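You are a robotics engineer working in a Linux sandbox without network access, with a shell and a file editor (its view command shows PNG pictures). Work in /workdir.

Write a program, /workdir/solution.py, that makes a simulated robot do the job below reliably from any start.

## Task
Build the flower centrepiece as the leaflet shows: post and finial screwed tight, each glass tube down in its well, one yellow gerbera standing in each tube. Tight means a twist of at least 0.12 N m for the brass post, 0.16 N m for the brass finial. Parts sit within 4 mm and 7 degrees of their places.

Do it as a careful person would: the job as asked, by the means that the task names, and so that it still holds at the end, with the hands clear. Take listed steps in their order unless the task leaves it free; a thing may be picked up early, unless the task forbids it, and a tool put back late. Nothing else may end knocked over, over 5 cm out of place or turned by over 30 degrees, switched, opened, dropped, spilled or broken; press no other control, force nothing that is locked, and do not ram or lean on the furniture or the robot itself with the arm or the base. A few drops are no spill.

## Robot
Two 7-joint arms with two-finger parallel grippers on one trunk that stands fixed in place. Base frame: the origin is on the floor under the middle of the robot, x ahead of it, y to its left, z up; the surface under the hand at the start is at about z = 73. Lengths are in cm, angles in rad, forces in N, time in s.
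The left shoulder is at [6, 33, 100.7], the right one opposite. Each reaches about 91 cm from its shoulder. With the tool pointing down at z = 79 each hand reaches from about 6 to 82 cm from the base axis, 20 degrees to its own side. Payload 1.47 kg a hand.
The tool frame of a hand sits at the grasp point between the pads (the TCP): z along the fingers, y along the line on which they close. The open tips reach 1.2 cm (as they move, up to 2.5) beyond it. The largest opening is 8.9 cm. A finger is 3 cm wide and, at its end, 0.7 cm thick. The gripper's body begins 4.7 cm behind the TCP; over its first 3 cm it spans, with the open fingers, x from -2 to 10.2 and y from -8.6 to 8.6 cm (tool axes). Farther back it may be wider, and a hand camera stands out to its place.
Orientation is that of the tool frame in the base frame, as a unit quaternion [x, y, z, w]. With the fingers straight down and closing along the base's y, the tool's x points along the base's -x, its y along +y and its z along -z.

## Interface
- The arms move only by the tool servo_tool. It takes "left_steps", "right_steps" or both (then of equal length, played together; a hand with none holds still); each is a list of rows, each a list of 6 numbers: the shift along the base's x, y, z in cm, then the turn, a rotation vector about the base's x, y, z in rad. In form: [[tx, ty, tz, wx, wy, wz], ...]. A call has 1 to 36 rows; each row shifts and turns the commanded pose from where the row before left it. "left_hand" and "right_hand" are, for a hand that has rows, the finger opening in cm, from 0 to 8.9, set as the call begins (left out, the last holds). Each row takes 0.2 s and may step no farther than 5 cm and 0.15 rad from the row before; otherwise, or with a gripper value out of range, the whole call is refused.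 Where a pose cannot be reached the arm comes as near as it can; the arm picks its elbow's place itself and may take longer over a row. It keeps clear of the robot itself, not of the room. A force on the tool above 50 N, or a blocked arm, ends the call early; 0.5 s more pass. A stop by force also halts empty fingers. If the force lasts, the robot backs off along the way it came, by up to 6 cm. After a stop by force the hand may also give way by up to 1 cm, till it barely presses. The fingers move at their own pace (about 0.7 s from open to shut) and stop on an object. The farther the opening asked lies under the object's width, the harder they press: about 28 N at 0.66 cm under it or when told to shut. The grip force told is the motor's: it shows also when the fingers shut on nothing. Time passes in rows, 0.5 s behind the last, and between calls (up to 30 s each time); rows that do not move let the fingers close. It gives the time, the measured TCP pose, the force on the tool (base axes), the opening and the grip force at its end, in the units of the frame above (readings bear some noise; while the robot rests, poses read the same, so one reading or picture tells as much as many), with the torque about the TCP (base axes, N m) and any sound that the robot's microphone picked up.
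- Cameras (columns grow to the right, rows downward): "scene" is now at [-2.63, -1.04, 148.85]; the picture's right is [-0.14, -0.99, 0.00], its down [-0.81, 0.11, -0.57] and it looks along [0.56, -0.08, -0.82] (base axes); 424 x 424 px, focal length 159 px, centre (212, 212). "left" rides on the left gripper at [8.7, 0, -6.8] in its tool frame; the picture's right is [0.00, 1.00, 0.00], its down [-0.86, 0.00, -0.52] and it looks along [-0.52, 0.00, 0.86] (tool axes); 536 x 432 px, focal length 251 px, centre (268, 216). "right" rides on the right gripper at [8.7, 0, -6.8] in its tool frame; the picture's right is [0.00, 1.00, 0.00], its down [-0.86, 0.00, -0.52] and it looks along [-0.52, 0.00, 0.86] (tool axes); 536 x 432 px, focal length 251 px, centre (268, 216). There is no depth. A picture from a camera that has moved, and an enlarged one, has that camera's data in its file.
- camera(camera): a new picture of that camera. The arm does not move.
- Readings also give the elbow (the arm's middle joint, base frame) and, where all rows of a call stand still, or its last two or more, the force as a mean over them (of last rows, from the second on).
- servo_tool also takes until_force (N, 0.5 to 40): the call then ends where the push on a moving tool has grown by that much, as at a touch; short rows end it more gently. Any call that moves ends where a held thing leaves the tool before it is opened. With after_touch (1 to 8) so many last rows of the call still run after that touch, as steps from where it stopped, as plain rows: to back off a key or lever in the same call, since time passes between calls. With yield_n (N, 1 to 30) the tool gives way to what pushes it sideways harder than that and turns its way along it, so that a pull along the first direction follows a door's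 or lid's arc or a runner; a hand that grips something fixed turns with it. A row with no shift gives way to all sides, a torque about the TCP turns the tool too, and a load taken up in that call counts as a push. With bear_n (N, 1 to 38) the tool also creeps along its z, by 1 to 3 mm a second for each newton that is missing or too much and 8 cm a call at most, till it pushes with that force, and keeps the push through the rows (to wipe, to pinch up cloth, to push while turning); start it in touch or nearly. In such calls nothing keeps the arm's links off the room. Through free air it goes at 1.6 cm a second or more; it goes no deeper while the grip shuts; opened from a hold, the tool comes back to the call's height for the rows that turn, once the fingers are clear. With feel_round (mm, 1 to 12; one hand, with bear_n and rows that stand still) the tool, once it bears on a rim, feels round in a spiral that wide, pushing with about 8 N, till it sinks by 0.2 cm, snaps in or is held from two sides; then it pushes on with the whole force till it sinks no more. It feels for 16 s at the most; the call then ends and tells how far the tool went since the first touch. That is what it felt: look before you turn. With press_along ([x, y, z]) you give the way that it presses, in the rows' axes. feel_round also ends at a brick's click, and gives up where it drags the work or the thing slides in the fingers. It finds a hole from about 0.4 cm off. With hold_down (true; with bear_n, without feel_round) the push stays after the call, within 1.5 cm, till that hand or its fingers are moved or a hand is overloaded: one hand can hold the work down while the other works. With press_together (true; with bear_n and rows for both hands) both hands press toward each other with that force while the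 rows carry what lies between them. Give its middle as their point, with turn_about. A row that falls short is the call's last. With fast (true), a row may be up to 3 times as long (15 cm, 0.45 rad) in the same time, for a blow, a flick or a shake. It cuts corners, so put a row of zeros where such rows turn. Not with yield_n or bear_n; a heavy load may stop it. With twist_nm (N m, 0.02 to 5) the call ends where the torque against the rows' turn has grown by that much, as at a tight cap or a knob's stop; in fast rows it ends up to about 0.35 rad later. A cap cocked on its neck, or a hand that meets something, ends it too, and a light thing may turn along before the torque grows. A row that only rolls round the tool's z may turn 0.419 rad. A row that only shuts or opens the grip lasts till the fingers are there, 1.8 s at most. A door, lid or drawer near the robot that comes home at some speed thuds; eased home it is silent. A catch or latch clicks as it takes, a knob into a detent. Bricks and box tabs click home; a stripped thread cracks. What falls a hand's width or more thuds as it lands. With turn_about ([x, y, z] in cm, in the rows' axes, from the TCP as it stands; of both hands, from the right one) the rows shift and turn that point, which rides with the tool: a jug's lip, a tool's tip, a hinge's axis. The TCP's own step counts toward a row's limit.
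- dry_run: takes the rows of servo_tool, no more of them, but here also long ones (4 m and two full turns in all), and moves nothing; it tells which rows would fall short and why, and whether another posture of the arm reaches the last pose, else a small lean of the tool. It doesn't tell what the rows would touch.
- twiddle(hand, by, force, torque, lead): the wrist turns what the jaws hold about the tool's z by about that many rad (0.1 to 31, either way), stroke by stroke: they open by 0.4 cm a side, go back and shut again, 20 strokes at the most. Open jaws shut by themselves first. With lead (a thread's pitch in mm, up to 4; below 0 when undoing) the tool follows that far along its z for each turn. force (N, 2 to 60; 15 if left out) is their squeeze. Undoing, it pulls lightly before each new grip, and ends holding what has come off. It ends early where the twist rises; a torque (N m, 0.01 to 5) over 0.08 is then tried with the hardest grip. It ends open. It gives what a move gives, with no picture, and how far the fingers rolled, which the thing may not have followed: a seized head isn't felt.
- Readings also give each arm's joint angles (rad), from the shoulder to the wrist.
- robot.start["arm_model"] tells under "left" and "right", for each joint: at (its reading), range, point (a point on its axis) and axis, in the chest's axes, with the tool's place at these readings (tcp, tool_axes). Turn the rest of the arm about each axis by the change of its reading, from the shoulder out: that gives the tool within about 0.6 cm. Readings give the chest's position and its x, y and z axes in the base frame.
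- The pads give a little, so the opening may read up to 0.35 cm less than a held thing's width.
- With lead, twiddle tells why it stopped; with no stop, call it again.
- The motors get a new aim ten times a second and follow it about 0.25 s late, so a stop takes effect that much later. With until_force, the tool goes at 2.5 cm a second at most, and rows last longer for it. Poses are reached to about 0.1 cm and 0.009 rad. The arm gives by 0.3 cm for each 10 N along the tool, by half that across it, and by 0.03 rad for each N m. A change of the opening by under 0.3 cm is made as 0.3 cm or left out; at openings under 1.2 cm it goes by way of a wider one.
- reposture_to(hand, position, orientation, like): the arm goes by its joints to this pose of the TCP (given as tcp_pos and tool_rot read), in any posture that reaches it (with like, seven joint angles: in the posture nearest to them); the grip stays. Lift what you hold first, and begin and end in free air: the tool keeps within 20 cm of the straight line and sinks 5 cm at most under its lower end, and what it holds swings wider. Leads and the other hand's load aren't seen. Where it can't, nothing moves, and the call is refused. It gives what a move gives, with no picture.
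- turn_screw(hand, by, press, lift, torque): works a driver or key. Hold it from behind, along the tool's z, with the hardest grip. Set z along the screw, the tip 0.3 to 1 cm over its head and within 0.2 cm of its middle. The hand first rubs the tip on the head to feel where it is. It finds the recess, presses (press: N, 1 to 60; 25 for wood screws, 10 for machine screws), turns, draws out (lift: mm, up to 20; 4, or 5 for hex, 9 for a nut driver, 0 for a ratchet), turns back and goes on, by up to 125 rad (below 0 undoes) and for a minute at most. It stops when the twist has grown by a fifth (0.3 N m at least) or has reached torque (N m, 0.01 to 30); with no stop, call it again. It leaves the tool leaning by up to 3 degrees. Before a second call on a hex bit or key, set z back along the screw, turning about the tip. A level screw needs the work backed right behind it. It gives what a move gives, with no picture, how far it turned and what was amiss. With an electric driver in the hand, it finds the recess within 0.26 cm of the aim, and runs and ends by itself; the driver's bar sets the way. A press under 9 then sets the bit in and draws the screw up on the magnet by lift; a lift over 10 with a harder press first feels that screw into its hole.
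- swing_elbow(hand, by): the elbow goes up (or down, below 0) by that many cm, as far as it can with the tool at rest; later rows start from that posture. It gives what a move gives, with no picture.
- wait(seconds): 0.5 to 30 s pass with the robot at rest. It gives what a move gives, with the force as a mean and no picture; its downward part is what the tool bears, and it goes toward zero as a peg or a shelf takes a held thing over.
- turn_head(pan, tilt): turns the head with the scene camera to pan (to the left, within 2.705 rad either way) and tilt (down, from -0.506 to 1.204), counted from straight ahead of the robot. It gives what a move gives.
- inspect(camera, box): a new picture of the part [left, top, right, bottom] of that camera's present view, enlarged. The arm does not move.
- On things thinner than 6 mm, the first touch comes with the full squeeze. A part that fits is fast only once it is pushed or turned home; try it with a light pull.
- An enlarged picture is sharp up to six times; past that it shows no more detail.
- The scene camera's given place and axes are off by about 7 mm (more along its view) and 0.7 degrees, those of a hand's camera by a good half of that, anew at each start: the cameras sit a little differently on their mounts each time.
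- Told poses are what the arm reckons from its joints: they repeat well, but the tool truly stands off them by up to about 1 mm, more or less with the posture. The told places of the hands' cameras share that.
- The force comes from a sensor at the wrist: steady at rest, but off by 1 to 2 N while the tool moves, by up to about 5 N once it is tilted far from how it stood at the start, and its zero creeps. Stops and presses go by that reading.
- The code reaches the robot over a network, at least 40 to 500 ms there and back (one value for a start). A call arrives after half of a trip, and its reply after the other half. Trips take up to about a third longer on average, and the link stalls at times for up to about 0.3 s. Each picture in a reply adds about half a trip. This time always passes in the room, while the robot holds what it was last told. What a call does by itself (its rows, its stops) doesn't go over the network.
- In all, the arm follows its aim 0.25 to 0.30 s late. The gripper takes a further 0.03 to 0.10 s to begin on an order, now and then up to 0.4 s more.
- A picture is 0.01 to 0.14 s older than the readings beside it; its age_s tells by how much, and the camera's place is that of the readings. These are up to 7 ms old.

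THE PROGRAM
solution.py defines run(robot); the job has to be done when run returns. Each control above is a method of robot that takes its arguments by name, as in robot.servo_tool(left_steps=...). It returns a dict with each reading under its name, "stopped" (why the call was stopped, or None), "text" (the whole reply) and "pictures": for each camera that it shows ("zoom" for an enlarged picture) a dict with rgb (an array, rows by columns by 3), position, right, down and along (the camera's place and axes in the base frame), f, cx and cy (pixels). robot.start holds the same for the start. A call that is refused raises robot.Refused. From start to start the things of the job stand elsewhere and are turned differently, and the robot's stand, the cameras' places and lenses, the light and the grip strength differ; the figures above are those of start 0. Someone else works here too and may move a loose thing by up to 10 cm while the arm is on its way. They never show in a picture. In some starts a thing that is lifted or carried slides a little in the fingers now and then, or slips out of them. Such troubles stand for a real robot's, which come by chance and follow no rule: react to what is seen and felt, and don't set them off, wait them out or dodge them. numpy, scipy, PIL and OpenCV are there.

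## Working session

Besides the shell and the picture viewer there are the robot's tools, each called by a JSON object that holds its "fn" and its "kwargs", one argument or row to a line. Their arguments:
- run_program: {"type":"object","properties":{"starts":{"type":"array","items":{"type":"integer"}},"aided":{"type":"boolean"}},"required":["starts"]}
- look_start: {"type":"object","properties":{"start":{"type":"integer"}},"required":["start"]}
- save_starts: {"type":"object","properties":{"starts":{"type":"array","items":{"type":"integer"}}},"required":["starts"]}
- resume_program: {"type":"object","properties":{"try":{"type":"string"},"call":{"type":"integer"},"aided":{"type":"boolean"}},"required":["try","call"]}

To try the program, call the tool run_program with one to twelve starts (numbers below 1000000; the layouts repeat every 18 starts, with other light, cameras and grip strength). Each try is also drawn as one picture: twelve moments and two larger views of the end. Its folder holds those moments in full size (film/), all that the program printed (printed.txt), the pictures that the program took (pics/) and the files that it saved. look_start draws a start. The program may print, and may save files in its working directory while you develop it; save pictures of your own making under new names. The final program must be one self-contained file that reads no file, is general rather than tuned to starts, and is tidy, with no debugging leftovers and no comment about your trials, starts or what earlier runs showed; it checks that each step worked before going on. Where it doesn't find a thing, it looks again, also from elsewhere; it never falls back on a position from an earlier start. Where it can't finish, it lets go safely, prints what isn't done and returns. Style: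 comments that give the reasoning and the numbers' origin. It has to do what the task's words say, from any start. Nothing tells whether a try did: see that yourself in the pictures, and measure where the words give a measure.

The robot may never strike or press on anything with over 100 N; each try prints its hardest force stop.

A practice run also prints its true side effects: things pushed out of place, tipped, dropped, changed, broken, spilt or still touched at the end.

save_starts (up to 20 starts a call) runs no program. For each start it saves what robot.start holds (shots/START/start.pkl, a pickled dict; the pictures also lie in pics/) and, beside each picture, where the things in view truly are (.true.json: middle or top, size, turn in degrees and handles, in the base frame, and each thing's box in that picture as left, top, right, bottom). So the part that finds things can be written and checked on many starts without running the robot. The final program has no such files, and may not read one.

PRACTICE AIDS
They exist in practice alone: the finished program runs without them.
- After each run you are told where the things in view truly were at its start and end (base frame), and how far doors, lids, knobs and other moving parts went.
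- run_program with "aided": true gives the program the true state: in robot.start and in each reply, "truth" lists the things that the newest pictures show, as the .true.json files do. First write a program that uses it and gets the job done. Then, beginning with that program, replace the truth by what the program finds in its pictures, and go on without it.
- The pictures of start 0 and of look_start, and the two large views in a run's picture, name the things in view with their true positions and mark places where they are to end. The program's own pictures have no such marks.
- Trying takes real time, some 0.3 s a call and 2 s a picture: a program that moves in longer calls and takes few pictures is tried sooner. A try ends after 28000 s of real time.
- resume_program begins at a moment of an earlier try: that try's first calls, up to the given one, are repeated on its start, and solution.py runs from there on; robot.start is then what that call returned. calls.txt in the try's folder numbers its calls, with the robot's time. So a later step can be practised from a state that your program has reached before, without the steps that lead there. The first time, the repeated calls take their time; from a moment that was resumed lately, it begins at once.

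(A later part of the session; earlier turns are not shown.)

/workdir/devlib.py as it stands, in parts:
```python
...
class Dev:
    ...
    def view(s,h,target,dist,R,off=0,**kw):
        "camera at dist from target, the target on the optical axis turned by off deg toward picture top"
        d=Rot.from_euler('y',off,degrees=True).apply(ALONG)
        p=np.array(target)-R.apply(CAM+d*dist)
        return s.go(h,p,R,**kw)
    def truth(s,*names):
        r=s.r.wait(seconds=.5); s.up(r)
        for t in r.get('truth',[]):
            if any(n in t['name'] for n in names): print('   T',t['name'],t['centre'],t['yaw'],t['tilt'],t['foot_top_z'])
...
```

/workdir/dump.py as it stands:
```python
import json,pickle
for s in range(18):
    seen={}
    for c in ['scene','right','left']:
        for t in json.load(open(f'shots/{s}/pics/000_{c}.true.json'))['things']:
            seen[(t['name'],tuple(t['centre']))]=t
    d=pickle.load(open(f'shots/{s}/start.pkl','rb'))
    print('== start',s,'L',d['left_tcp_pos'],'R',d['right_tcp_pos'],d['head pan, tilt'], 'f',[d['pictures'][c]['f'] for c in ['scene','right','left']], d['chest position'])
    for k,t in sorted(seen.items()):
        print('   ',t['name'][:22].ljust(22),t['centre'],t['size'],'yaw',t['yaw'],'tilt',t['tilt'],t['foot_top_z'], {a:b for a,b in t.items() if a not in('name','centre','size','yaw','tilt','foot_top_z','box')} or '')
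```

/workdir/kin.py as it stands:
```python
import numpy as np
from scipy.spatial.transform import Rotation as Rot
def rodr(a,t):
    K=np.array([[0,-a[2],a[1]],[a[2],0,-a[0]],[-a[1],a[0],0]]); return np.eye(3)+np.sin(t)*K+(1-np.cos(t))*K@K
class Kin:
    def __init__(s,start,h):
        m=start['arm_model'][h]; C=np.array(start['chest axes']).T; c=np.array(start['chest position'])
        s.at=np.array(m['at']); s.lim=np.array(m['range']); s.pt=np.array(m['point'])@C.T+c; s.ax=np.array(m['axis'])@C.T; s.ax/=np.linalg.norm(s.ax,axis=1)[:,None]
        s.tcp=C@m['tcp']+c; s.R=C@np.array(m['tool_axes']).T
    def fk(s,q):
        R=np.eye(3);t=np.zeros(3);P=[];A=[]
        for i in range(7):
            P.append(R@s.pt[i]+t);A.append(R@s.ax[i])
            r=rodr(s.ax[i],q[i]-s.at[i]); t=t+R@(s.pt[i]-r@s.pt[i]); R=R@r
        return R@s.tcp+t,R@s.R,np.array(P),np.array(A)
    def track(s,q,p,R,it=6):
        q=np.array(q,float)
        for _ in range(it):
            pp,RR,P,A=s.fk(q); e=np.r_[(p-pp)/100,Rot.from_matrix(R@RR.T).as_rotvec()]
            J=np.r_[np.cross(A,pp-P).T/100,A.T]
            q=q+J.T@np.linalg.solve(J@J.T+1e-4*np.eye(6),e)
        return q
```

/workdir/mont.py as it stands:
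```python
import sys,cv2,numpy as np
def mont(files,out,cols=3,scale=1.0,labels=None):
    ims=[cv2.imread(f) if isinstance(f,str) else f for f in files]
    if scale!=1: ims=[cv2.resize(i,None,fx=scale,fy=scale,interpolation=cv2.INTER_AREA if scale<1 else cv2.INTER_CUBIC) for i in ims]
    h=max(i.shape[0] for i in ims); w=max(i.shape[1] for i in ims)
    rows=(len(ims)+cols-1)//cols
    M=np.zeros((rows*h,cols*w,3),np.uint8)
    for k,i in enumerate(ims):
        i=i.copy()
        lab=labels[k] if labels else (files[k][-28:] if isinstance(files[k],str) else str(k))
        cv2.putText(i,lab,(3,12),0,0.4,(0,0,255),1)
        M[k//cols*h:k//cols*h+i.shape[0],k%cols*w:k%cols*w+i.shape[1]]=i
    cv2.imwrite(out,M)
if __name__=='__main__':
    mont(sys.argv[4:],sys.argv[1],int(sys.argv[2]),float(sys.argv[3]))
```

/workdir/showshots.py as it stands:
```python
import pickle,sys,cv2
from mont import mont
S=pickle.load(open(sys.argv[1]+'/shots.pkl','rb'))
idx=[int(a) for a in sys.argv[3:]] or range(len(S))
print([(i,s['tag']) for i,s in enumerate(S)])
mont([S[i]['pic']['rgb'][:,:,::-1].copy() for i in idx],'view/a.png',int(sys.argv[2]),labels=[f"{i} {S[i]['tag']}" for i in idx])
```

View /workdir/start0/pics/000_scene.png

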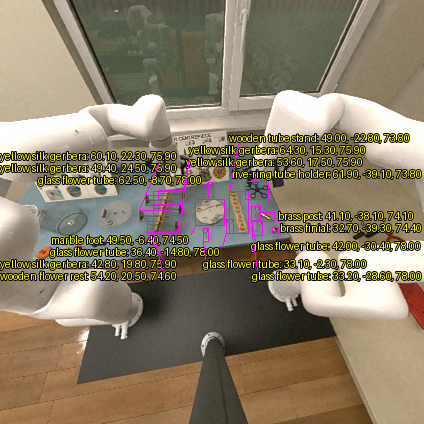

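```bash
cd /workdir && python3 dump.py | tail -n +151; ls runs; python3 mont.py view/a.png 3 1 shots/0/pics/000_right.png shots/2/pics/000_right.png shots/5/pics/000_right.png shots/0/pics/000_left.png shots/2/pics/000_left.png shots/5/pics/000_left.png
```

```text
    yellow silk gerbera    [54.0, 3.0, 75.9] [5.7, 6.0, 16.4] yaw -67.0 tilt 90 [73.0, 78.7] 
    yellow silk gerbera    [58.7, 9.6, 75.9] [5.7, 6.0, 16.4] yaw 113.0 tilt 90 [73.0, 78.7] 
    yellow silk gerbera    [64.9, 4.4, 75.9] [5.7, 6.0, 16.4] yaw -67.0 tilt 90 [73.0, 78.7] 
== start 9 L [53.46, -1.62, 99.38] R [45.66, -41.58, 104.73] [-0.271, 0.846] f [205.1, 251.3, 251.3] [-0.02, 0.01, 100.72]
    brass finial           [35.2, -18.9, 74.4] [3.0, 3.0, 2.8] yaw 159.0 tilt 0 [73.0, 75.8] 
    brass post             [45.0, -38.3, 74.1] [2.2, 2.2, 8.1] yaw 167.0 tilt 90 [73.0, 75.2] 
    centrepiece leaflet    [80.8, -6.9, 86.3] [42.0, 19.3, 26.5] yaw -94.0 tilt 0 [73.0, 99.5] 
    five-ring tube holder  [48.6, -51.9, 73.8] [14.5, 15.0, 1.6] yaw -136.0 tilt 0 [73.0, 74.6] 
    glass flower tube      [31.3, -28.3, 78.0] [2.6, 2.6, 10.0] yaw -19.0 tilt 0 [73.0, 83.0] 
    glass flower tube      [32.3, -34.8, 78.0] [2.6, 2.6, 10.0] yaw -95.0 tilt 0 [73.0, 83.0] 
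    glass flower tube      [36.0, -4.2, 78.0] [2.6, 2.6, 10.0] yaw 47.0 tilt 0 [73.0, 83.0] 
    glass flower tube      [49.4, -32.3, 78.0] [2.6, 2.6, 10.0] yaw -3.0 tilt 0 [73.0, 83.0] 
    glass flower tube      [65.0, -19.2, 78.0] [2.6, 2.6, 10.0] yaw 127.0 tilt 0 [73.0, 83.0] 
    marble foot            [52.4, -12.6, 74.5] [17.0, 17.0, 3.1] yaw 95.0 tilt 0 [73.0, 76.1] 
    wooden flower rest     [50.5, 14.6, 74.6] [4.4, 27.0, 3.3] yaw -102.0 tilt 0 [73.0, 76.3] 
    yellow silk gerbera    [39.1, 14.0, 75.9] [5.7, 6.0, 16.4] yaw -87.0 tilt 90 [73.0, 78.7] 
    yellow silk gerbera    [45.7, 18.6, 75.9] [5.7, 6.0, 16.4] yaw 93.0 tilt 90 [73.0, 78.7] 
    yellow silk gerbera    [49.8, 11.6, 75.9] [5.7, 6.0, 16.4] yaw -87.0 tilt 90 [73.0, 78.7] 
    yellow silk gerbera    [56.5, 16.3, 75.9] [5.7, 6.0, 16.4] yaw 93.0 tilt 90 [73.0, 78.7] 
    yellow silk gerbera    [60.6, 9.3, 75.9] [5.7, 6.0, 16.4] yaw -87.0 tilt 90 [73.0, 78.7] 
== start 10 L [46.06, -4.75, 98.31] R [42.98, -47.51, 106.46] [-0.326, 0.932] f [195.2, 251.3, 251.3] [-0.01, -0.0, 100.71]
    brass finial           [32.4, -46.3, 74.4] [3.0, 3.0, 2.8] yaw -172.0 tilt 0 [73.0, 75.8] 
    brass post             [37.9, -43.8, 74.1] [2.2, 2.2, 8.1] yaw 106.0 tilt 90 [73.0, 75.2] 
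    five-ring tube holder  [56.1, -56.9, 73.8] [14.5, 15.0, 1.6] yaw -76.0 tilt 0 [73.0, 74.6] 
    glass flower tube      [32.4, -53.2, 78.0] [2.6, 2.6, 10.0] yaw 170.0 tilt 0 [73.0, 83.0] 
    glass flower tube      [36.1, -24.8, 74.3] [2.6, 2.6, 10.0] yaw 179.0 tilt 90 [72.5, 76.1] 
    glass flower tube      [45.5, -39.0, 78.0] [2.6, 2.6, 10.0] yaw -131.0 tilt 0 [73.0, 83.0] 
    glass flower tube      [60.8, -25.2, 78.0] [2.6, 2.6, 10.0] yaw 72.0 tilt 0 [73.0, 83.0] 
    glass flower tube      [64.9, -19.4, 78.0] [2.6, 2.6, 10.0] yaw 166.0 tilt 0 [73.0, 83.0] 
    marble foot            [47.5, -19.1, 74.5] [17.0, 17.0, 3.1] yaw -8.0 tilt 0 [73.0, 76.1] 
    wooden flower rest     [53.8, 9.0, 74.6] [4.4, 27.0, 3.3] yaw -78.0 tilt 0 [73.0, 76.3] 
    wooden tube stand      [49.0, -32.8, 73.8] [4.8, 29.6, 1.7] yaw -90.0 tilt 0 [73.0, 74.7] 
    yellow silk gerbera    [43.7, 3.9, 75.9] [5.7, 6.0, 16.4] yaw -63.0 tilt 90 [73.0, 78.7] 
    yellow silk gerbera    [47.9, 10.8, 75.9] [5.7, 6.0, 16.4] yaw 117.0 tilt 90 [73.0, 78.7] 
    yellow silk gerbera    [54.4, 6.1, 75.9] [5.7, 6.0, 16.4] yaw -63.0 tilt 90 [73.0, 78.7] 
    yellow silk gerbera    [58.6, 13.0, 75.9] [5.7, 6.0, 16.4] yaw 117.0 tilt 90 [73.0, 78.7] 
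    yellow silk gerbera    [65.2, 8.3, 75.9] [5.7, 6.0, 16.4] yaw -63.0 tilt 90 [73.0, 78.7] 
== start 11 L [38.49, 7.01, 105.58] R [43.71, -40.69, 99.7] [-0.161, 0.885] f [202.4, 251.3, 251.3] [-0.0, 0.0, 100.68]
    brass finial           [42.8, -45.5, 74.4] [3.0, 3.0, 2.8] yaw -36.0 tilt 0 [73.0, 75.8] 
    brass post             [46.1, -36.5, 74.1] [2.2, 2.2, 8.1] yaw -68.0 tilt 90 [73.0, 75.2] 
    five-ring tube holder  [76.5, -49.7, 73.8] [14.5, 15.0, 1.6] yaw -120.0 tilt 0 [73.0, 74.6] 
    glass flower tube      [44.0, -7.9, 78.0] [2.6, 2.6, 10.0] yaw -145.0 tilt 0 [73.0, 83.0] 
    glass flower tube      [58.1, -34.9, 78.0] [2.6, 2.6, 10.0] yaw 120.0 tilt 0 [73.0, 83.0] 
    glass flower tube      [63.7, -34.4, 78.0] [2.6, 2.6, 10.0] yaw -64.0 tilt 0 [73.0, 83.0] 
    glass flower tube      [70.6, -17.2, 78.0] [2.6, 2.6, 10.0] yaw 20.0 tilt 0 [73.0, 83.0] 
    glass flower tube      [76.4, -6.2, 78.0] [2.6, 2.6, 10.0] yaw 24.0 tilt 0 [73.0, 83.0] 
    marble foot            [58.5, -13.7, 74.5] [17.0, 17.0, 3.1] yaw 2.0 tilt 0 [73.0, 76.1] 
    wooden flower rest     [60.4, 12.7, 74.6] [4.4, 27.0, 3.3] yaw -96.0 tilt 0 [73.0, 76.3] 
    wooden tube stand      [59.0, -27.8, 73.8] [4.8, 29.6, 1.7] yaw -90.0 tilt 0 [73.0, 74.7] 
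    yellow silk gerbera    [49.1, 10.8, 75.9] [5.7, 6.0, 16.4] yaw -80.0 tilt 90 [73.0, 78.7] 
    yellow silk gerbera    [55.2, 16.2, 75.9] [5.7, 6.0, 16.4] yaw 100.0 tilt 90 [73.0, 78.7] 
    yellow silk gerbera    [60.1, 9.7, 75.9] [5.7, 6.0, 16.4] yaw -80.0 tilt 90 [73.0, 78.7] 
    yellow silk gerbera    [66.1, 15.1, 75.9] [5.7, 6.0, 16.4] yaw 100.0 tilt 90 [73.0, 78.7] 
    yellow silk gerbera    [71.0, 8.6, 75.9] [5.7, 6.0, 16.4] yaw -80.0 tilt 90 [73.0, 78.7] 
== start 12 L [45.81, 6.48, 99.1] R [24.15, -68.68, 97.26] [-0.171, 1.072] f [170.6, 251.3, 251.3] [-0.02, 0.01, 100.7]
    brass finial           [33.2, -33.4, 74.4] [3.0, 3.0, 2.8] yaw -36.0 tilt 0 [73.0, 75.8] 
    brass post             [44.4, -41.0, 74.1] [2.2, 2.2, 8.1] yaw -159.0 tilt 90 [73.0, 75.2] 
    five-ring tube holder  [66.9, -48.9, 73.8] [14.5, 15.0, 1.6] yaw -118.0 tilt 0 [73.0, 74.6] 
    glass flower tube      [40.6, -15.9, 78.0] [2.6, 2.6, 10.0] yaw -60.0 tilt 0 [73.0, 83.0] 
    glass flower tube      [40.9, -11.0, 78.0] [2.6, 2.6, 10.0] yaw -55.0 tilt 0 [73.0, 83.0] 
    glass flower tube      [41.7, -21.2, 78.0] [2.6, 2.6, 10.0] yaw -75.0 tilt 0 [73.0, 83.0] 
    glass flower tube      [45.4, -48.7, 78.0] [2.6, 2.6, 10.0] yaw -45.0 tilt 0 [73.0, 83.0] 
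    glass flower tube      [48.4, -19.3, 78.0] [2.6, 2.6, 10.0] yaw -168.0 tilt 0 [73.0, 83.0] 
    marble foot            [61.6, -17.4, 74.5] [17.0, 17.0, 3.1] yaw -94.0 tilt 0 [73.0, 76.1] 
    spacer tube            [28.0, -90.0, 75.7] [2.4, 2.3, 5.5] yaw -180.0 tilt 0 [73.0, 78.5] 
    wooden flower rest     [52.4, 6.4, 74.6] [4.4, 27.0, 3.3] yaw -78.0 tilt 0 [73.0, 76.3] 
    yellow silk gerbera    [42.2, 1.3, 75.9] [5.7, 6.0, 16.4] yaw -63.0 tilt 90 [73.0, 78.7] 
    yellow silk gerbera    [46.4, 8.2, 75.9] [5.7, 6.0, 16.4] yaw 117.0 tilt 90 [73.0, 78.7] 
    yellow silk gerbera    [53.0, 3.5, 75.9] [5.7, 6.0, 16.4] yaw -63.0 tilt 90 [73.0, 78.7] 
    yellow silk gerbera    [57.2, 10.5, 75.9] [5.7, 6.0, 16.4] yaw 117.0 tilt 90 [73.0, 78.7] 
    yellow silk gerbera    [63.8, 5.8, 75.9] [5.7, 6.0, 16.4] yaw -63.0 tilt 90 [73.0, 78.7] 
== start 13 L [46.09, -4.29, 101.5] R [37.31, -38.2, 107.21] [-0.248, 0.967] f [204.4, 251.3, 251.3] [0.01, -0.0, 100.68]
    brass finial           [29.3, -45.1, 74.4] [3.0, 3.0, 2.8] yaw -38.0 tilt 0 [73.0, 75.8] 
    brass post             [38.4, -44.7, 74.1] [2.2, 2.2, 8.1] yaw 2.0 tilt 90 [73.0, 75.2] 
    five-ring tube holder  [51.5, -45.7, 73.8] [14.5, 15.0, 1.6] yaw -1.0 tilt 0 [73.0, 74.6] 
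    glass flower tube      [29.3, -38.7, 78.0] [2.6, 2.6, 10.0] yaw 167.0 tilt 0 [73.0, 83.0] 
    glass flower tube      [29.3, -7.3, 78.0] [2.6, 2.6, 10.0] yaw 18.0 tilt 0 [73.0, 83.0] 
    glass flower tube      [32.1, -16.8, 78.0] [2.6, 2.6, 10.0] yaw 76.0 tilt 0 [73.0, 83.0] 
    glass flower tube      [38.4, -39.0, 78.0] [2.6, 2.6, 10.0] yaw -143.0 tilt 0 [73.0, 83.0] 
    glass flower tube      [63.5, -22.8, 78.0] [2.6, 2.6, 10.0] yaw 104.0 tilt 0 [73.0, 83.0] 
    marble foot            [45.5, -19.5, 74.5] [17.0, 17.0, 3.1] yaw 3.0 tilt 0 [73.0, 76.1] 
    wooden flower rest     [47.5, 10.5, 74.6] [4.4, 27.0, 3.3] yaw -86.0 tilt 0 [73.0, 76.3] 
    wooden tube stand      [44.0, -32.8, 73.8] [4.8, 29.6, 1.7] yaw -90.0 tilt 0 [73.0, 74.7] 
    yellow silk gerbera    [36.8, 6.7, 75.9] [5.7, 6.0, 16.4] yaw -70.0 tilt 90 [73.0, 78.7] 
    yellow silk gerbera    [41.8, 13.0, 75.9] [5.7, 6.0, 16.4] yaw 110.0 tilt 90 [73.0, 78.7] 
    yellow silk gerbera    [47.8, 7.5, 75.9] [5.7, 6.0, 16.4] yaw -70.0 tilt 90 [73.0, 78.7] 
    yellow silk gerbera    [52.8, 13.8, 75.9] [5.7, 6.0, 16.4] yaw 110.0 tilt 90 [73.0, 78.7] 
    yellow silk gerbera    [58.7, 8.3, 75.9] [5.7, 6.0, 16.4] yaw -70.0 tilt 90 [73.0, 78.7] 
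== start 14 L [39.03, 2.98, 107.97] R [37.73, -26.75, 107.09] [-0.166, 0.934] f [172.7, 251.3, 251.3] [0.0, -0.0, 100.7]
    brass finial           [44.2, -32.9, 74.4] [3.0, 3.0, 2.8] yaw -163.0 tilt 0 [73.0, 75.8] 
    brass post             [36.4, -32.0, 74.1] [2.2, 2.2, 8.1] yaw 162.0 tilt 90 [73.0, 75.2] 
    five-ring tube holder  [65.4, -46.5, 73.8] [14.5, 15.0, 1.6] yaw -177.0 tilt 0 [73.0, 74.6] 
    glass flower tube      [41.6, -41.9, 78.0] [2.6, 2.6, 10.0] yaw 22.0 tilt 0 [73.0, 83.0] 
    glass flower tube      [49.4, -39.4, 78.0] [2.6, 2.6, 10.0] yaw 89.0 tilt 0 [73.0, 83.0] 
    glass flower tube      [58.7, -31.9, 78.0] [2.6, 2.6, 10.0] yaw -163.0 tilt 0 [73.0, 83.0] 
    glass flower tube      [70.1, -13.7, 78.0] [2.6, 2.6, 10.0] yaw 180.0 tilt 0 [73.0, 83.0] 
    glass flower tube      [72.5, -8.4, 78.0] [2.6, 2.6, 10.0] yaw -9.0 tilt 0 [73.0, 83.0] 
    marble foot            [51.2, -7.3, 74.5] [17.0, 17.0, 3.1] yaw 11.0 tilt 0 [73.0, 76.1] 
    wooden flower rest     [55.6, 18.7, 74.6] [4.4, 27.0, 3.3] yaw -79.0 tilt 0 [73.0, 76.3] 
    wooden tube stand      [54.0, -22.8, 73.8] [4.8, 29.6, 1.7] yaw -90.0 tilt 0 [73.0, 74.7] 
    yellow silk gerbera    [45.4, 13.6, 75.9] [5.7, 6.0, 16.4] yaw -63.0 tilt 90 [73.0, 78.7] 
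    yellow silk gerbera    [49.6, 20.5, 75.9] [5.7, 6.0, 16.4] yaw 117.0 tilt 90 [73.0, 78.7] 
    yellow silk gerbera    [56.2, 15.8, 75.9] [5.7, 6.0, 16.4] yaw -63.0 tilt 90 [73.0, 78.7] 
    yellow silk gerbera    [60.4, 22.7, 75.9] [5.7, 6.0, 16.4] yaw 117.0 tilt 90 [73.0, 78.7] 
    yellow silk gerbera    [67.0, 18.0, 75.9] [5.7, 6.0, 16.4] yaw -63.0 tilt 90 [73.0, 78.7] 
== start 15 L [45.66, -7.42, 100.86] R [46.0, -47.55, 98.01] [-0.309, 0.939] f [174.8, 251.3, 251.3] [0.01, -0.0, 100.7]
    brass finial           [40.0, -59.2, 74.4] [3.0, 3.0, 2.8] yaw -82.0 tilt 0 [73.0, 75.8] 
    brass post             [56.8, -44.5, 74.1] [2.2, 2.2, 8.1] yaw 180.0 tilt 90 [73.0, 75.2] 
    five-ring tube holder  [53.0, -60.4, 73.8] [14.5, 15.0, 1.6] yaw 175.0 tilt 0 [73.0, 74.6] 
    glass flower tube      [32.3, -54.1, 78.0] [2.6, 2.6, 10.0] yaw -66.0 tilt 0 [73.0, 83.0] 
    glass flower tube      [59.0, -23.1, 78.0] [2.6, 2.6, 10.0] yaw -60.0 tilt 0 [73.0, 83.0] 
    glass flower tube      [61.7, -10.6, 78.0] [2.6, 2.6, 10.0] yaw 92.0 tilt 0 [73.0, 83.0] 
    glass flower tube      [67.2, -30.0, 78.0] [2.6, 2.6, 10.0] yaw -135.0 tilt 0 [73.0, 83.0] 
    glass flower tube      [68.6, -42.3, 78.0] [2.6, 2.6, 10.0] yaw 114.0 tilt 0 [73.0, 83.0] 
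    marble foot            [43.1, -21.2, 74.5] [17.0, 17.0, 3.1] yaw 1.0 tilt 0 [73.0, 76.1] 
    wooden flower rest     [46.3, 5.1, 74.6] [4.4, 27.0, 3.3] yaw -73.0 tilt 0 [73.0, 76.3] 
    wooden tube stand      [49.0, -37.8, 73.8] [4.8, 29.6, 1.7] yaw -90.0 tilt 0 [73.0, 74.7] 
    yellow silk gerbera    [36.7, -1.0, 75.9] [5.7, 6.0, 16.4] yaw -57.0 tilt 90 [73.0, 78.7] 
    yellow silk gerbera    [40.2, 6.3, 75.9] [5.7, 6.0, 16.4] yaw 123.0 tilt 90 [73.0, 78.7] 
    yellow silk gerbera    [47.2, 2.3, 75.9] [5.7, 6.0, 16.4] yaw -57.0 tilt 90 [73.0, 78.7] 
    yellow silk gerbera    [50.7, 9.6, 75.9] [5.7, 6.0, 16.4] yaw 123.0 tilt 90 [73.0, 78.7] 
    yellow silk gerbera    [57.7, 5.5, 75.9] [5.7, 6.0, 16.4] yaw -57.0 tilt 90 [73.0, 78.7] 
== start 16 L [46.25, 1.58, 103.14] R [42.61, -32.23, 102.63] [-0.194, 0.939] f [184.5, 251.3, 251.3] [-0.01, 0.01, 100.69]
    brass finial           [33.8, -13.5, 74.4] [3.0, 3.0, 2.8] yaw 47.0 tilt 0 [73.0, 75.8] 
    brass post             [43.7, -46.8, 74.1] [2.2, 2.2, 8.1] yaw -37.0 tilt 90 [73.0, 75.2] 
    five-ring tube holder  [59.6, -41.3, 73.8] [14.5, 15.0, 1.6] yaw -7.0 tilt 0 [73.0, 74.6] 
    glass flower tube      [34.5, -2.9, 78.0] [2.6, 2.6, 10.0] yaw 128.0 tilt 0 [73.0, 83.0] 
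    glass flower tube      [36.6, -41.8, 78.0] [2.6, 2.6, 10.0] yaw -24.0 tilt 0 [73.0, 83.0] 
    glass flower tube      [66.0, -26.9, 78.0] [2.6, 2.6, 10.0] yaw 38.0 tilt 0 [73.0, 83.0] 
    glass flower tube      [66.5, -17.5, 78.0] [2.6, 2.6, 10.0] yaw 24.0 tilt 0 [73.0, 83.0] 
    glass flower tube      [67.2, -7.1, 78.0] [2.6, 2.6, 10.0] yaw -9.0 tilt 0 [73.0, 83.0] 
    marble foot            [52.0, -13.7, 74.5] [17.0, 17.0, 3.1] yaw -9.0 tilt 0 [73.0, 76.1] 
    wooden flower rest     [54.2, 13.1, 74.6] [4.4, 27.0, 3.3] yaw -90.0 tilt 0 [73.0, 76.3] 
    wooden tube stand      [49.0, -27.8, 73.8] [4.8, 29.6, 1.7] yaw -90.0 tilt 0 [73.0, 74.7] 
    yellow silk gerbera    [43.2, 10.1, 75.9] [5.7, 6.0, 16.4] yaw -74.0 tilt 90 [73.0, 78.7] 
    yellow silk gerbera    [48.7, 16.1, 75.9] [5.7, 6.0, 16.4] yaw 106.0 tilt 90 [73.0, 78.7] 
    yellow silk gerbera    [54.2, 10.1, 75.9] [5.7, 6.0, 16.4] yaw -74.0 tilt 90 [73.0, 78.7] 
    yellow silk gerbera    [59.7, 16.1, 75.9] [5.7, 6.0, 16.4] yaw 106.0 tilt 90 [73.0, 78.7] 
    yellow silk gerbera    [65.2, 10.1, 75.9] [5.7, 6.0, 16.4] yaw -74.0 tilt 90 [73.0, 78.7] 
== start 17 L [38.54, 6.96, 106.2] R [47.54, -42.2, 100.2] [-0.164, 0.948] f [201.2, 251.3, 251.3] [-0.01, 0.01, 100.7]
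    brass finial           [40.4, -30.2, 74.4] [3.0, 3.0, 2.8] yaw 134.0 tilt 0 [73.0, 75.8] 
    brass post             [41.1, -20.2, 74.1] [2.2, 2.2, 8.1] yaw -170.0 tilt 90 [73.0, 75.2] 
    five-ring tube holder  [60.0, -44.4, 73.8] [14.5, 15.0, 1.6] yaw 133.0 tilt 0 [73.0, 74.6] 
    glass flower tube      [42.8, -38.1, 78.0] [2.6, 2.6, 10.0] yaw 67.0 tilt 0 [73.0, 83.0] 
    glass flower tube      [44.1, -7.7, 78.0] [2.6, 2.6, 10.0] yaw 134.0 tilt 0 [73.0, 83.0] 
    glass flower tube      [45.6, -14.8, 78.0] [2.6, 2.6, 10.0] yaw 134.0 tilt 0 [73.0, 83.0] 
    glass flower tube      [74.0, -5.6, 78.0] [2.6, 2.6, 10.0] yaw 86.0 tilt 0 [73.0, 83.0] 
    glass flower tube      [74.2, -37.7, 78.0] [2.6, 2.6, 10.0] yaw 137.0 tilt 0 [73.0, 83.0] 
    marble foot            [60.1, -14.0, 74.5] [17.0, 17.0, 3.1] yaw 10.0 tilt 0 [73.0, 76.1] 
    wooden flower rest     [54.7, 13.4, 74.6] [4.4, 27.0, 3.3] yaw -87.0 tilt 0 [73.0, 76.3] 
    wooden tube stand      [59.0, -27.8, 73.8] [4.8, 29.6, 1.7] yaw -90.0 tilt 0 [73.0, 74.7] 
    yellow silk gerbera    [43.9, 9.9, 75.9] [5.7, 6.0, 16.4] yaw -72.0 tilt 90 [73.0, 78.7] 
    yellow silk gerbera    [49.1, 16.1, 75.9] [5.7, 6.0, 16.4] yaw 108.0 tilt 90 [73.0, 78.7] 
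    yellow silk gerbera    [54.9, 10.4, 75.9] [5.7, 6.0, 16.4] yaw -72.0 tilt 90 [73.0, 78.7] 
    yellow silk gerbera    [60.1, 16.6, 75.9] [5.7, 6.0, 16.4] yaw 108.0 tilt 90 [73.0, 78.7] 
    yellow silk gerbera    [65.9, 11.0, 75.9] [5.7, 6.0, 16.4] yaw -72.0 tilt 90 [73.0, 78.7] 
002_start1
003_start0
004_start0
005_start0
006_start0
007_start0
008_start0
```

View /workdir/view/a.png

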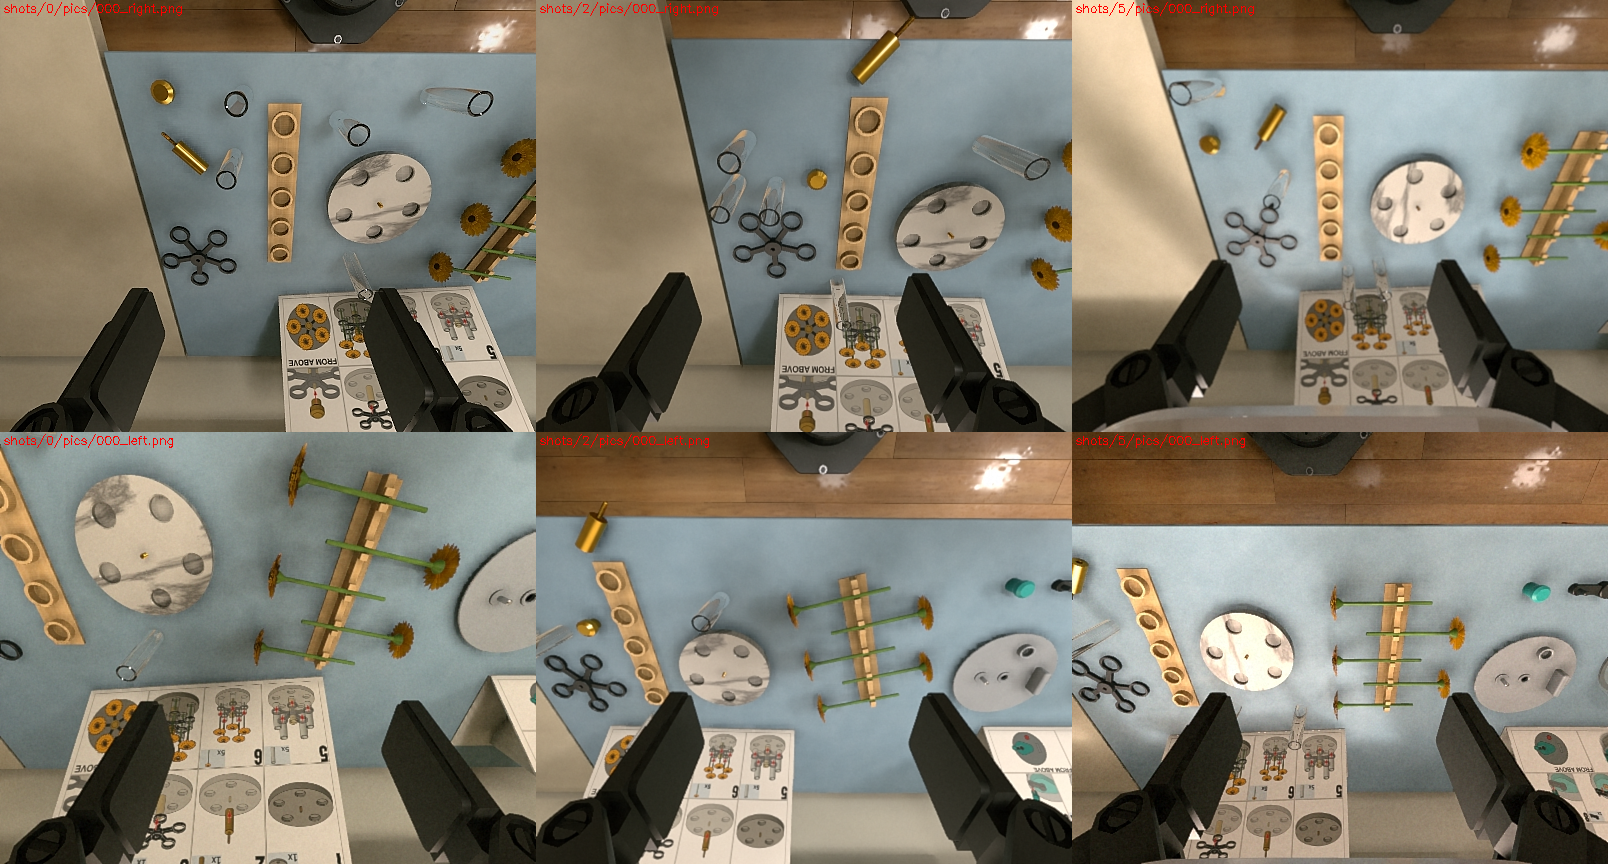

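```bash
cd /workdir && python3 -c "
import pickle,numpy as np
np.set_printoptions(precision=3,suppress=True,linewidth=200)
from kin import *
d=pickle.load(open('shots/0/start.pkl','rb'))
print([k for k in d])
for h in ['left','right']:
    k=Kin(d,h); print(k.lim.T)
    p,R,P,A=k.fk(np.array([0,-0.3,0,2,0,1.2,0])); print(p);print(R);print(np.c_[P,A])
    pic=d['pictures'][h]; print({a:b for a,b in pic.items() if a!='rgb'})
"; cat runs/008_start0/calls.txt | tail -5; python3 showshots.py runs/008_start0 3 2 3 4 5 6 7
```

```text
['stopped', 'text', 'time', 'left_tcp_pos', 'left_tool_rot', 'left_force', 'left_torque', 'left_finger_gap', 'left_finger_force', 'left_joint angles', 'left_elbow', 'right_tcp_pos', 'right_tool_rot', 'right_force', 'right_torque', 'right_finger_gap', 'right_finger_force', 'right_joint angles', 'right_elbow', 'chest position', 'chest axes', 'head pan, tilt', 'pictures', 'arm_model']
[[-3.054 -2.025 -3.054 -0.052 -3.054 -1.658 -3.054]
 [ 3.054  2.059  3.054  3.159  3.054  3.107  3.054]]
[ 50.574  33.001 111.371]
[[ 0.971  0.     0.239]
 [ 0.    -1.     0.   ]
 [ 0.239  0.    -0.971]]
[[  5.977  32.992 100.7     0.      0.     -1.   ]
 [  5.977  32.992 100.7    -0.      1.      0.   ]
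 [ -2.684  32.987 128.687   0.296   0.     -0.955]
 [  2.325  32.993 130.245  -0.      1.      0.   ]
 [ 37.295  33.004 133.52   -0.992  -0.      0.129]
 [ 37.295  33.004 133.52   -0.      1.      0.   ]
 [ 46.993  33.003 125.916  -0.239  -0.      0.971]]
{'position': array([ 42.34,   9.61, 109.76]), 'right': array([-0.002,  1.   , -0.001]), 'down': array([0.857, 0.002, 0.516]), 'along': array([ 0.516,  0.001, -0.857]), 'f': 251.3, 'cx': 268.0, 'cy': 216.0, 'age_s': 0.114}
[[-3.054 -2.025 -3.054 -0.052 -3.054 -1.658 -3.054]
 [ 3.054  2.059  3.054  3.159  3.054  3.107  3.054]]
[ 50.603 -32.996 111.361]
[[ 0.971  0.     0.239]
 [ 0.    -1.     0.   ]
 [ 0.239  0.    -0.971]]
[[  6.003 -33.008 100.7     0.      0.      1.   ]
 [  6.003 -33.008 100.7    -0.      1.      0.   ]
 [ -2.66  -33.009 128.694  -0.296  -0.      0.955]
 [  2.36  -33.008 130.245  -0.      1.     -0.   ]
 [ 37.326 -32.993 133.508   0.992   0.     -0.129]
 [ 37.326 -32.993 133.508  -0.      1.     -0.   ]
 [ 47.021 -32.997 125.906   0.239   0.     -0.971]]
{'position': array([ 29.93, -25.41, 113.17]), 'right': array([-0.001,  1.   ,  0.   ]), 'down': array([0.857, 0.001, 0.516]), 'along': array([ 0.516,  0.001, -0.857]), 'f': 251.3, 'cx': 268.0, 'cy': 216.0, 'age_s': 0.111}
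211 631.1 s wait
212 632.7 s servo_tool
213 636.2 s servo_tool
214 638.0 s servo_tool
215 638.2 s camera
[(0, 'tube'), (1, 'over'), (2, 'tubes'), (3, 'pre'), (4, 'held'), (5, 'over'), (6, 'r'), (7, 'r'), (8, 'r'), (9, 'pre'), (10, 'held'), (11, 'over'), (12, 'r'), (13, 'r'), (14, 'r'), (15, 'pre'), (16, 'held'), (17, 'over')]
```

View /workdir/view/a.png

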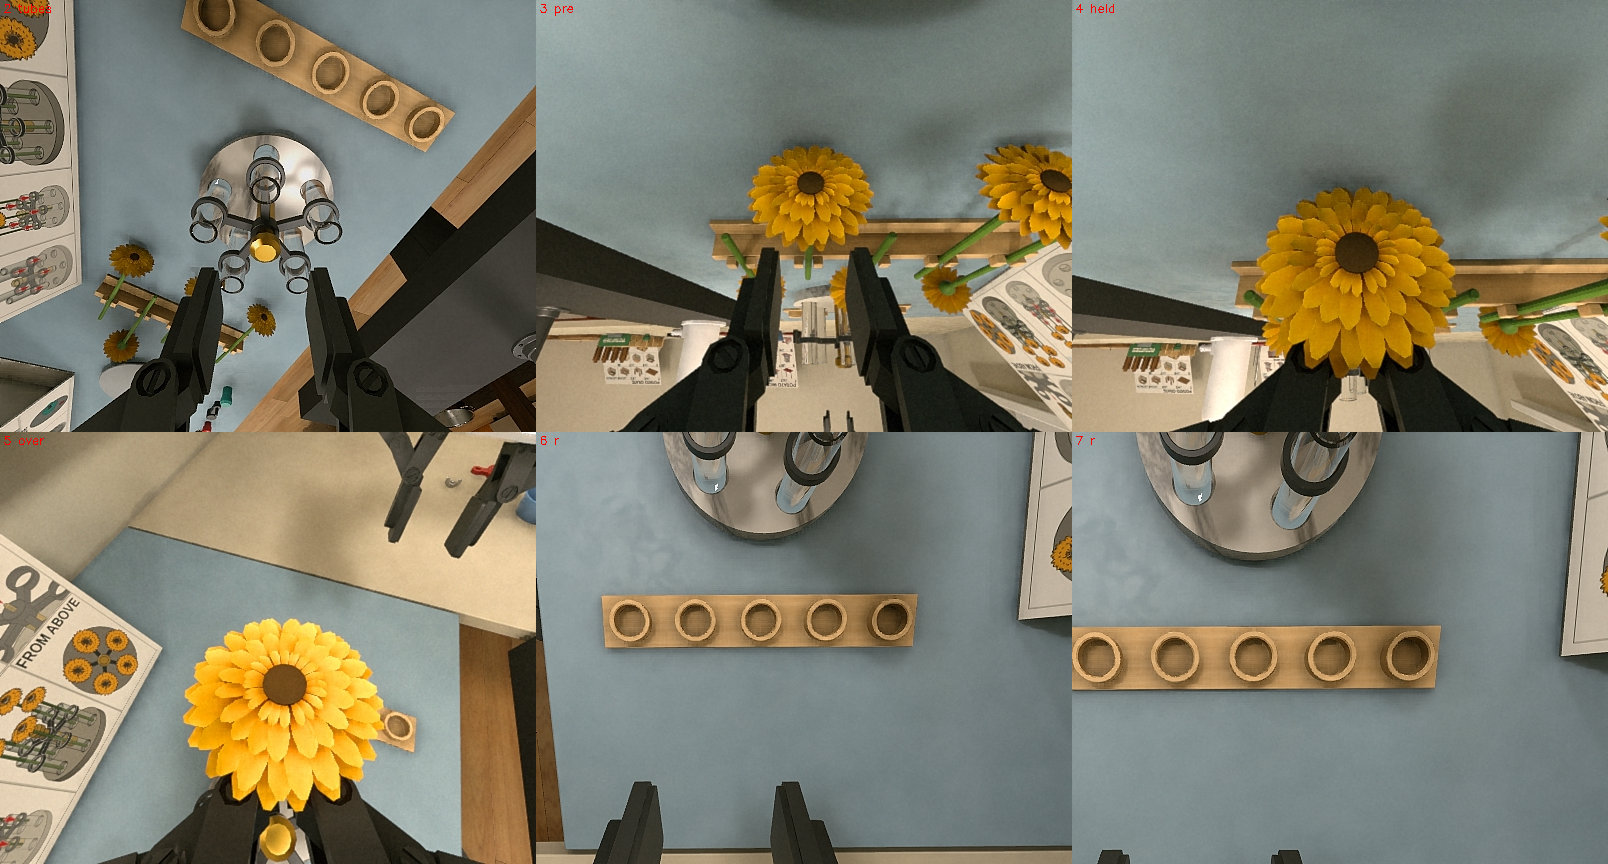

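```bash
mkdir -p /workdir/src && cd /workdir && cat > src/p0_head.py <<'EOF'
"""Build the flower centrepiece: post, holder, finial, five tubes, five flowers.

Lengths are in cm and angles in degrees unless a name says otherwise.  A pose
of a hand is [x, y, z, yaw, lean]: yaw is the heading of the side that carries
the camera, and lean tips the fingers from straight down toward that side.
The closing line is thus always level, which suits upright and lying parts.
"""
import itertools

import cv2
import numpy as np
from scipy import ndimage
from scipy.optimize import least_squares
from scipy.spatial.transform import Rotation

# The parts' sizes, measured in enlarged pictures and by touch.
TABLE = 73.0
FOOT_R, FOOT_TOP, FOOT_STUD_TOP = 8.5, TABLE + 1.8, TABLE + 3.1
WELL_CIRCLE, WELL_R, WELL_BOTTOM = 6.0, 1.37, TABLE + 1.0
POST_R, POST_BODY, POST_LENGTH, STUD_R = 1.1, 5.5, 8.1, 0.3
POST_TOP = FOOT_TOP + POST_BODY
HUB_R, HUB_HEIGHT, RING_IN, RING_OUT, RING_HEIGHT = 1.5, 1.6, 1.38, 1.8, 0.85
HUB_TOP = POST_TOP + HUB_HEIGHT
FINIAL_OUTLINE = ((1.0, 0.0), (1.0, 1.1), (1.48, 1.4), (1.48, 2.3), (1.0, 2.8))  # radius, height
FINIAL_R, FINIAL_HEIGHT = 1.5, 2.8
TUBE_R, TUBE_BORE_R, TUBE_LENGTH = 1.3, 1.1, 10.0
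TUBE_TOP = WELL_BOTTOM + TUBE_LENGTH
STEM_R, STEM_LENGTH, HEAD_R, HEAD_AT, FLOWER_LENGTH = 0.35, 14.6, 3.0, 15.6, 16.4

# The robot, from its description.
OPEN = 8.9
CAMERA_AT = np.array([8.66, 0.0, -6.775])
CAMERA_AXES = np.array([[0.0, 1.0, 0.0], [-0.856, 0.0, -0.517], [-0.517, 0.0, 0.856]])
CAMERA_TILT = 31.1  # at this lean the hand's camera looks straight down
ROW_TURN = 7.5  # a row may turn by 0.15 rad = 8.6 degrees
MAX_ROWS = 36

UP = np.array([0.0, 0.0, 1.0])


class Setback(Exception):
    """A step did not work out; looking again and trying anew may mend it."""


def heading(angle):
    angle = np.radians(angle)
    return np.stack([np.cos(angle), np.sin(angle), np.zeros_like(angle)], -1)


def bearing(vector):
    return float(np.degrees(np.arctan2(vector[1], vector[0])))


def wrap(angle, period=360.0):
    return (angle + period / 2) % period - period / 2


def unit(vector):
    return vector / np.linalg.norm(vector, axis=-1, keepdims=True)


def at_height(point, z):
    return np.array([point[0], point[1], z])


def apart(a, b):
    """Distance in the plan view."""
    return float(np.hypot(a[0] - b[0], a[1] - b[1]))


def pose_at(point, yaw, lean=0.0):
    return np.array([*point, yaw, lean], float)


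def shifted(pose, shift):
    return pose + np.r_[shift, 0.0, 0.0]


def tool_axes(yaw, lean):
    """The tool's x, y and z axes as columns."""
    cy, sy = np.cos(np.radians(yaw)), np.sin(np.radians(yaw))
    cl, sl = np.cos(np.radians(lean)), np.sin(np.radians(lean))
    return np.array([[cl * cy, sy, sl * cy], [cl * sy, -cy, sl * sy], [sl, 0.0, -cl]])


def fingers(pose):
    """The direction in which the fingers point."""
    return tool_axes(*pose[3:])[:, 2]


def between(start, end, step, turn=ROW_TURN):
    """Poses from just after start to end, at most step and turn apart."""
    change = end - start
    count = max(np.linalg.norm(change[:3]) / step, np.hypot(*change[3:]) / turn, 1.0)
    return list(np.linspace(start, end, int(np.ceil(count)) + 1)[1:])


def tip_length(gap):
    """How far the finger tips reach past the TCP; they swing back as they open."""
    return float(np.interp(gap, [0.0, 3.0, 4.5, 7.0, OPEN], [2.5, 2.47, 2.35, 1.85, 1.2]))


def hand_boxes(gap):
    """The hand as boxes [x0, x1, y0, y1, z0, z1] in the tool frame.

    The sizes come from pictures that one hand took of the other.  The first
    two boxes are the pads.
    """
    tip, half = tip_length(gap), gap / 2
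    wide = float(np.interp(gap, [0.0, 4.5, OPEN], [5.4, 7.2, 8.6]))
    boxes = []
    for x, y0, y1, z0, z1 in ((1.6, half, half + 0.7, tip - 3.8, tip),
                              (1.2, half, half + 1.3, tip - 4.3, tip - 0.8),
                              (1.7, half, half + 2.4, tip - 6.0, tip - 3.8),
                              (1.9, half, (half + 2.4 + wide) / 2, -8.0, tip - 4.8),
                              (2.0, half, wide, -9.0, tip - 5.9)):
        boxes += [[-x, x, y0, y1, z0, z1], [-x, x, -y1, -y0, z0, z1]]
    boxes += [[-2.4, 2.4, -5.3, 5.3, -9.0, -4.7],  # body
              [-3.8, 3.8, -5.3, 5.3, -20.0, -9.0],  # body and flange
              [-5.8, -3.0, -1.8, 1.8, -12.3, -8.0],  # plug
              [7.6, 10.7, -1.4, 1.4, -10.0, -6.5],  # camera
              [3.0, 9.0, -1.0, 1.0, -13.3, -8.5]]  # its stalk
    return np.array(boxes)

EOF
cat > src/p1_arm.py <<'EOF'

class Chain:
    """An arm's kinematics, to foresee what the servo makes of a path."""

    def __init__(self, start, side):
        model = start["arm_model"][side]
        chest, origin = np.array(start["chest axes"]).T, np.array(start["chest position"])
        self.zero, self.limits = np.array(model["at"]), np.array(model["range"])
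        self.points = np.array(model["point"]) @ chest.T + origin
        self.axes = unit(np.array(model["axis"]) @ chest.T)
        self.tcp = chest @ model["tcp"] + origin
        self.tool = chest @ np.array(model["tool_axes"]).T
        self.cross = np.cross(np.eye(3)[None], self.axes[:, None])

    def forward(self, joints):
        """TCP, tool axes, and a point on and the direction of each joint's axis."""
        turn = (joints - self.zero)[:, None, None]
        steps = np.eye(3) + np.sin(turn) * self.cross + (1 - np.cos(turn)) * (self.cross @ self.cross)
        rot, shift, points, axes = np.eye(3), np.zeros(3), [], []
        for step, point, axis in zip(steps, self.points, self.axes):
            points.append(rot @ point + shift)
            axes.append(rot @ axis)
            rot = rot @ step
            shift = points[-1] - rot @ point
        return rot @ self.tcp + shift, rot @ self.tool, np.array(points), np.array(axes)

    def follow(self, joints, poses):
        """The joints at each of these closely spaced poses, or None if one is out of reach.

        The servo takes the least joint motion, which damped least squares
        imitates.  Paths near a joint's limit or a stretched arm are turned
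        down, since there the servo swings the elbow or falls short.
        """
        track = []
        for pose in poses:
            want, before = tool_axes(*pose[3:]), joints
            for _ in range(4):
                tcp, tool, points, axes = self.forward(joints)
                spin = want @ tool.T
                error = np.r_[(pose[:3] - tcp) / 100, (spin - spin.T)[[2, 0, 1], [1, 2, 0]] / 2]
                if np.abs(error).max() < 2e-3:
                    break
                jacobian = np.r_[np.cross(axes, tcp - points).T / 100, axes.T]
                joints = joints + jacobian.T @ np.linalg.solve(jacobian @ jacobian.T + 1e-4 * np.eye(6), error)
            else:
                return None
            room = np.minimum(joints - self.limits[:, 0], self.limits[:, 1] - joints)
            if room.min() < 0.12 or np.abs(joints - before).max() > 0.6:
                return None
            track.append(joints)
        return track


class Arm:
    """One arm with its gripper and camera."""

    def __init__(self, robot, side):
        self.robot, self.side = robot, side
        self.chain = Chain(robot.start, side)
        self.note(robot.start)
        self.rebase()
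        self.mount = np.zeros(6)  # the camera's true shift and turn on its mount
        # The told camera place carries a small offset of its own against the told TCP.
        picture = robot.start["pictures"][side]
        self.offset = picture["position"] - (self.tcp + self.axes @ CAMERA_AT)
        self.picture_size = np.array(picture["rgb"].shape[1::-1])
        self.focal = picture["f"]

    def note(self, reply):
        self.tcp = np.array(reply[self.side + "_tcp_pos"])
        self.axes = Rotation.from_quat(reply[self.side + "_tool_rot"]).as_matrix()
        self.joints = np.array(reply[self.side + "_joint angles"])
        self.force = np.array(reply[self.side + "_force"])
        self.gap = reply[self.side + "_finger_gap"]
        return reply

    def rebase(self):
        """Take the measured pose as the commanded one, as the robot does after a stop."""
        x, y, z = self.axes.T
        self.pose = pose_at(self.tcp, bearing(y) + 90, np.degrees(np.arctan2(x[2], -z[2])))
        self.aim_axes = self.axes

    def servo(self, rows, opening=None, **options):
        options[self.side + "_steps"] = [[float(value) for value in row] for row in rows]
        if opening is not None:
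            options[self.side + "_hand"] = float(opening)
        return self.note(self.robot.servo_tool(**options))

    def move(self, goal, step=4.0, opening=None, **options):
        """Go straight to a pose.  Returns why the move was stopped, or None."""
        poses = between(self.pose, goal, step)
        for first in range(0, len(poses), MAX_ROWS):
            rows = []
            for pose in poses[first:first + MAX_ROWS]:
                axes = tool_axes(*pose[3:])
                rows.append([*(pose - self.pose)[:3], *Rotation.from_matrix(axes @ self.aim_axes.T).as_rotvec()])
                self.pose, self.aim_axes = pose, axes
            stopped = self.servo(rows, opening, **options)["stopped"]
            if stopped:
                self.rebase()
                return stopped
        return None

    def go(self, goal, **options):
        """A move that is meant to meet nothing."""
        stopped = self.move(goal, **options)
        if stopped:
            raise Setback(f"the {self.side} hand was stopped: {stopped}")

    def rest(self, seconds=0.5):
        self.note(self.robot.wait(seconds=seconds))

    def settle(self):
        """Come to rest and trim away what is left between the aim and the measured pose."""
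        for _ in range(3):
            self.rest()
            shift = self.pose[:3] - self.tcp
            turn = Rotation.from_matrix(self.aim_axes @ self.axes.T).as_rotvec()
            if np.linalg.norm(shift) > 2.0 or np.linalg.norm(turn) > 0.12:
                self.rebase()
                raise Setback(f"the {self.side} hand did not reach its pose")
            if np.linalg.norm(shift) < 0.04 and np.linalg.norm(turn) < 0.004:
                return
            self.servo([[*shift, *turn], [0] * 6])

    def grip(self, opening):
        self.servo([[0] * 6], opening)
        return self.gap

    def photo(self, target=None, radius=None):
        """A picture from the hand's camera: all of its view, or enlarged around a point."""
        self.rest()
        if target is None:
            return View(self.robot.camera(camera=self.side)["pictures"][self.side], self)
        x, y, depth = CAMERA_AXES @ (self.axes.T @ (target - self.tcp) - CAMERA_AT) - self.mount[:3]
        size = self.picture_size
        half = size / 2 * np.clip(2 * self.focal * radius / max(depth, 1.0) / size[1], 1 / 6, 1.0)
        middle = np.clip(size / 2 + self.focal * np.array([x, y]) / max(depth, 1.0), half, size - half)
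        box = [int(value) for value in np.r_[middle - half, middle + half]]
        return View(self.robot.inspect(camera=self.side, box=box)["pictures"]["zoom"], self)


def viewpoint(target, distance, yaw, lean=CAMERA_TILT):
    """The pose at which the hand's camera has the target in the middle of its picture."""
    return pose_at(target - tool_axes(yaw, lean) @ (CAMERA_AT + distance * CAMERA_AXES[2]), yaw, lean)

EOF
cat > src/p2_view.py <<'EOF'

class View:
    """A picture with the place of the camera that took it."""

    def __init__(self, picture, arm):
        self.arm, self.gap = arm, arm.gap
        self.rgb = picture["rgb"].astype(np.float32)
        self.told_place = picture["position"] - arm.offset
        self.told_axes = unit(np.array([picture["right"], picture["down"], picture["along"]]))
        self.focal = picture["f"]
        self.centre = np.array([picture["cx"], picture["cy"]]) - 0.5
EOF
cat > build.py <<'EOF'
import glob
open('/workdir/main.py','w').write(''.join(open(f).read() for f in sorted(glob.glob('/workdir/src/p*.py'))))
EOF
python3 build.py
cat > solution.py <<'EOF'
import sys,pickle; sys.path.insert(0,'/workdir')
from main import *
def run(robot):
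    A={s:Arm(robot,s) for s in('left','right')}; out=[]; truth={}
    def tr(r):
        for t in r.get('truth',[]): truth[(t['name'],tuple(t['centre']))]=t
    tr(robot.start)
    def shot(a,tag,target=None,radius=None):
        v=a.photo(target,radius); tr(robot.wait(seconds=.5))
        out.append(dict(tag=tag,side=a.side,gap=v.gap,rgb=v.rgb.astype('u1'),told_place=v.told_place,told_axes=v.told_axes,focal=v.focal,centre=v.centre))
    def go(a,p,**k):
        pr=a.chain.follow(a.joints,between(a.pose,p,4))
        a.go(p,**k); print(a.side,p.round(1),a.joints,None if pr is None else (pr[-1]-a.joints).round(2),(a.tcp-p[:3]).round(2))
    for s,a in A.items():
        go(a,pose_at(at_height(a.pose,110),*a.pose[3:]))
        y=33 if s=='left' else -33
        r=a.note(robot.reposture_to(hand=s,position=[40,y*1.2,108],orientation=list(Rotation.from_matrix(tool_axes(0,0)).as_quat()),like=[0,-.5,0,1.9,0,1.2,0])); a.rebase(); print(r['time'],a.joints,a.pose)
    F=[np.array(t['centre']) for t in truth.values() if 'foot' in t['name']][0]; F[2]=FOOT_TOP
    for s,ys in(('right',(-54,-34,-14)),('left',(26,6))):
        a=A[s]
        for i,y in enumerate(ys):
            for x in (40,64)[::1 if i%2==0 else -1]:
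                go(a,viewpoint(np.array([x,y,TABLE]),39,0)); shot(a,'survey')
        for d,yaw,lean in((40,0,31),(26,0,31),(27,80,0),(27,-80,0),(27,0,0)):
            go(a,viewpoint(F,d,yaw,lean)); shot(a,'calib',F,10)
        go(a,pose_at(at_height(a.pose,108),0,0)); go(a,pose_at([35,45 if s=='left' else -50,108],0,0))
    pickle.dump(dict(views=out,truth=list(truth.values())),open('survey.pkl','wb'))
EOF
```

```text
(no output)
```

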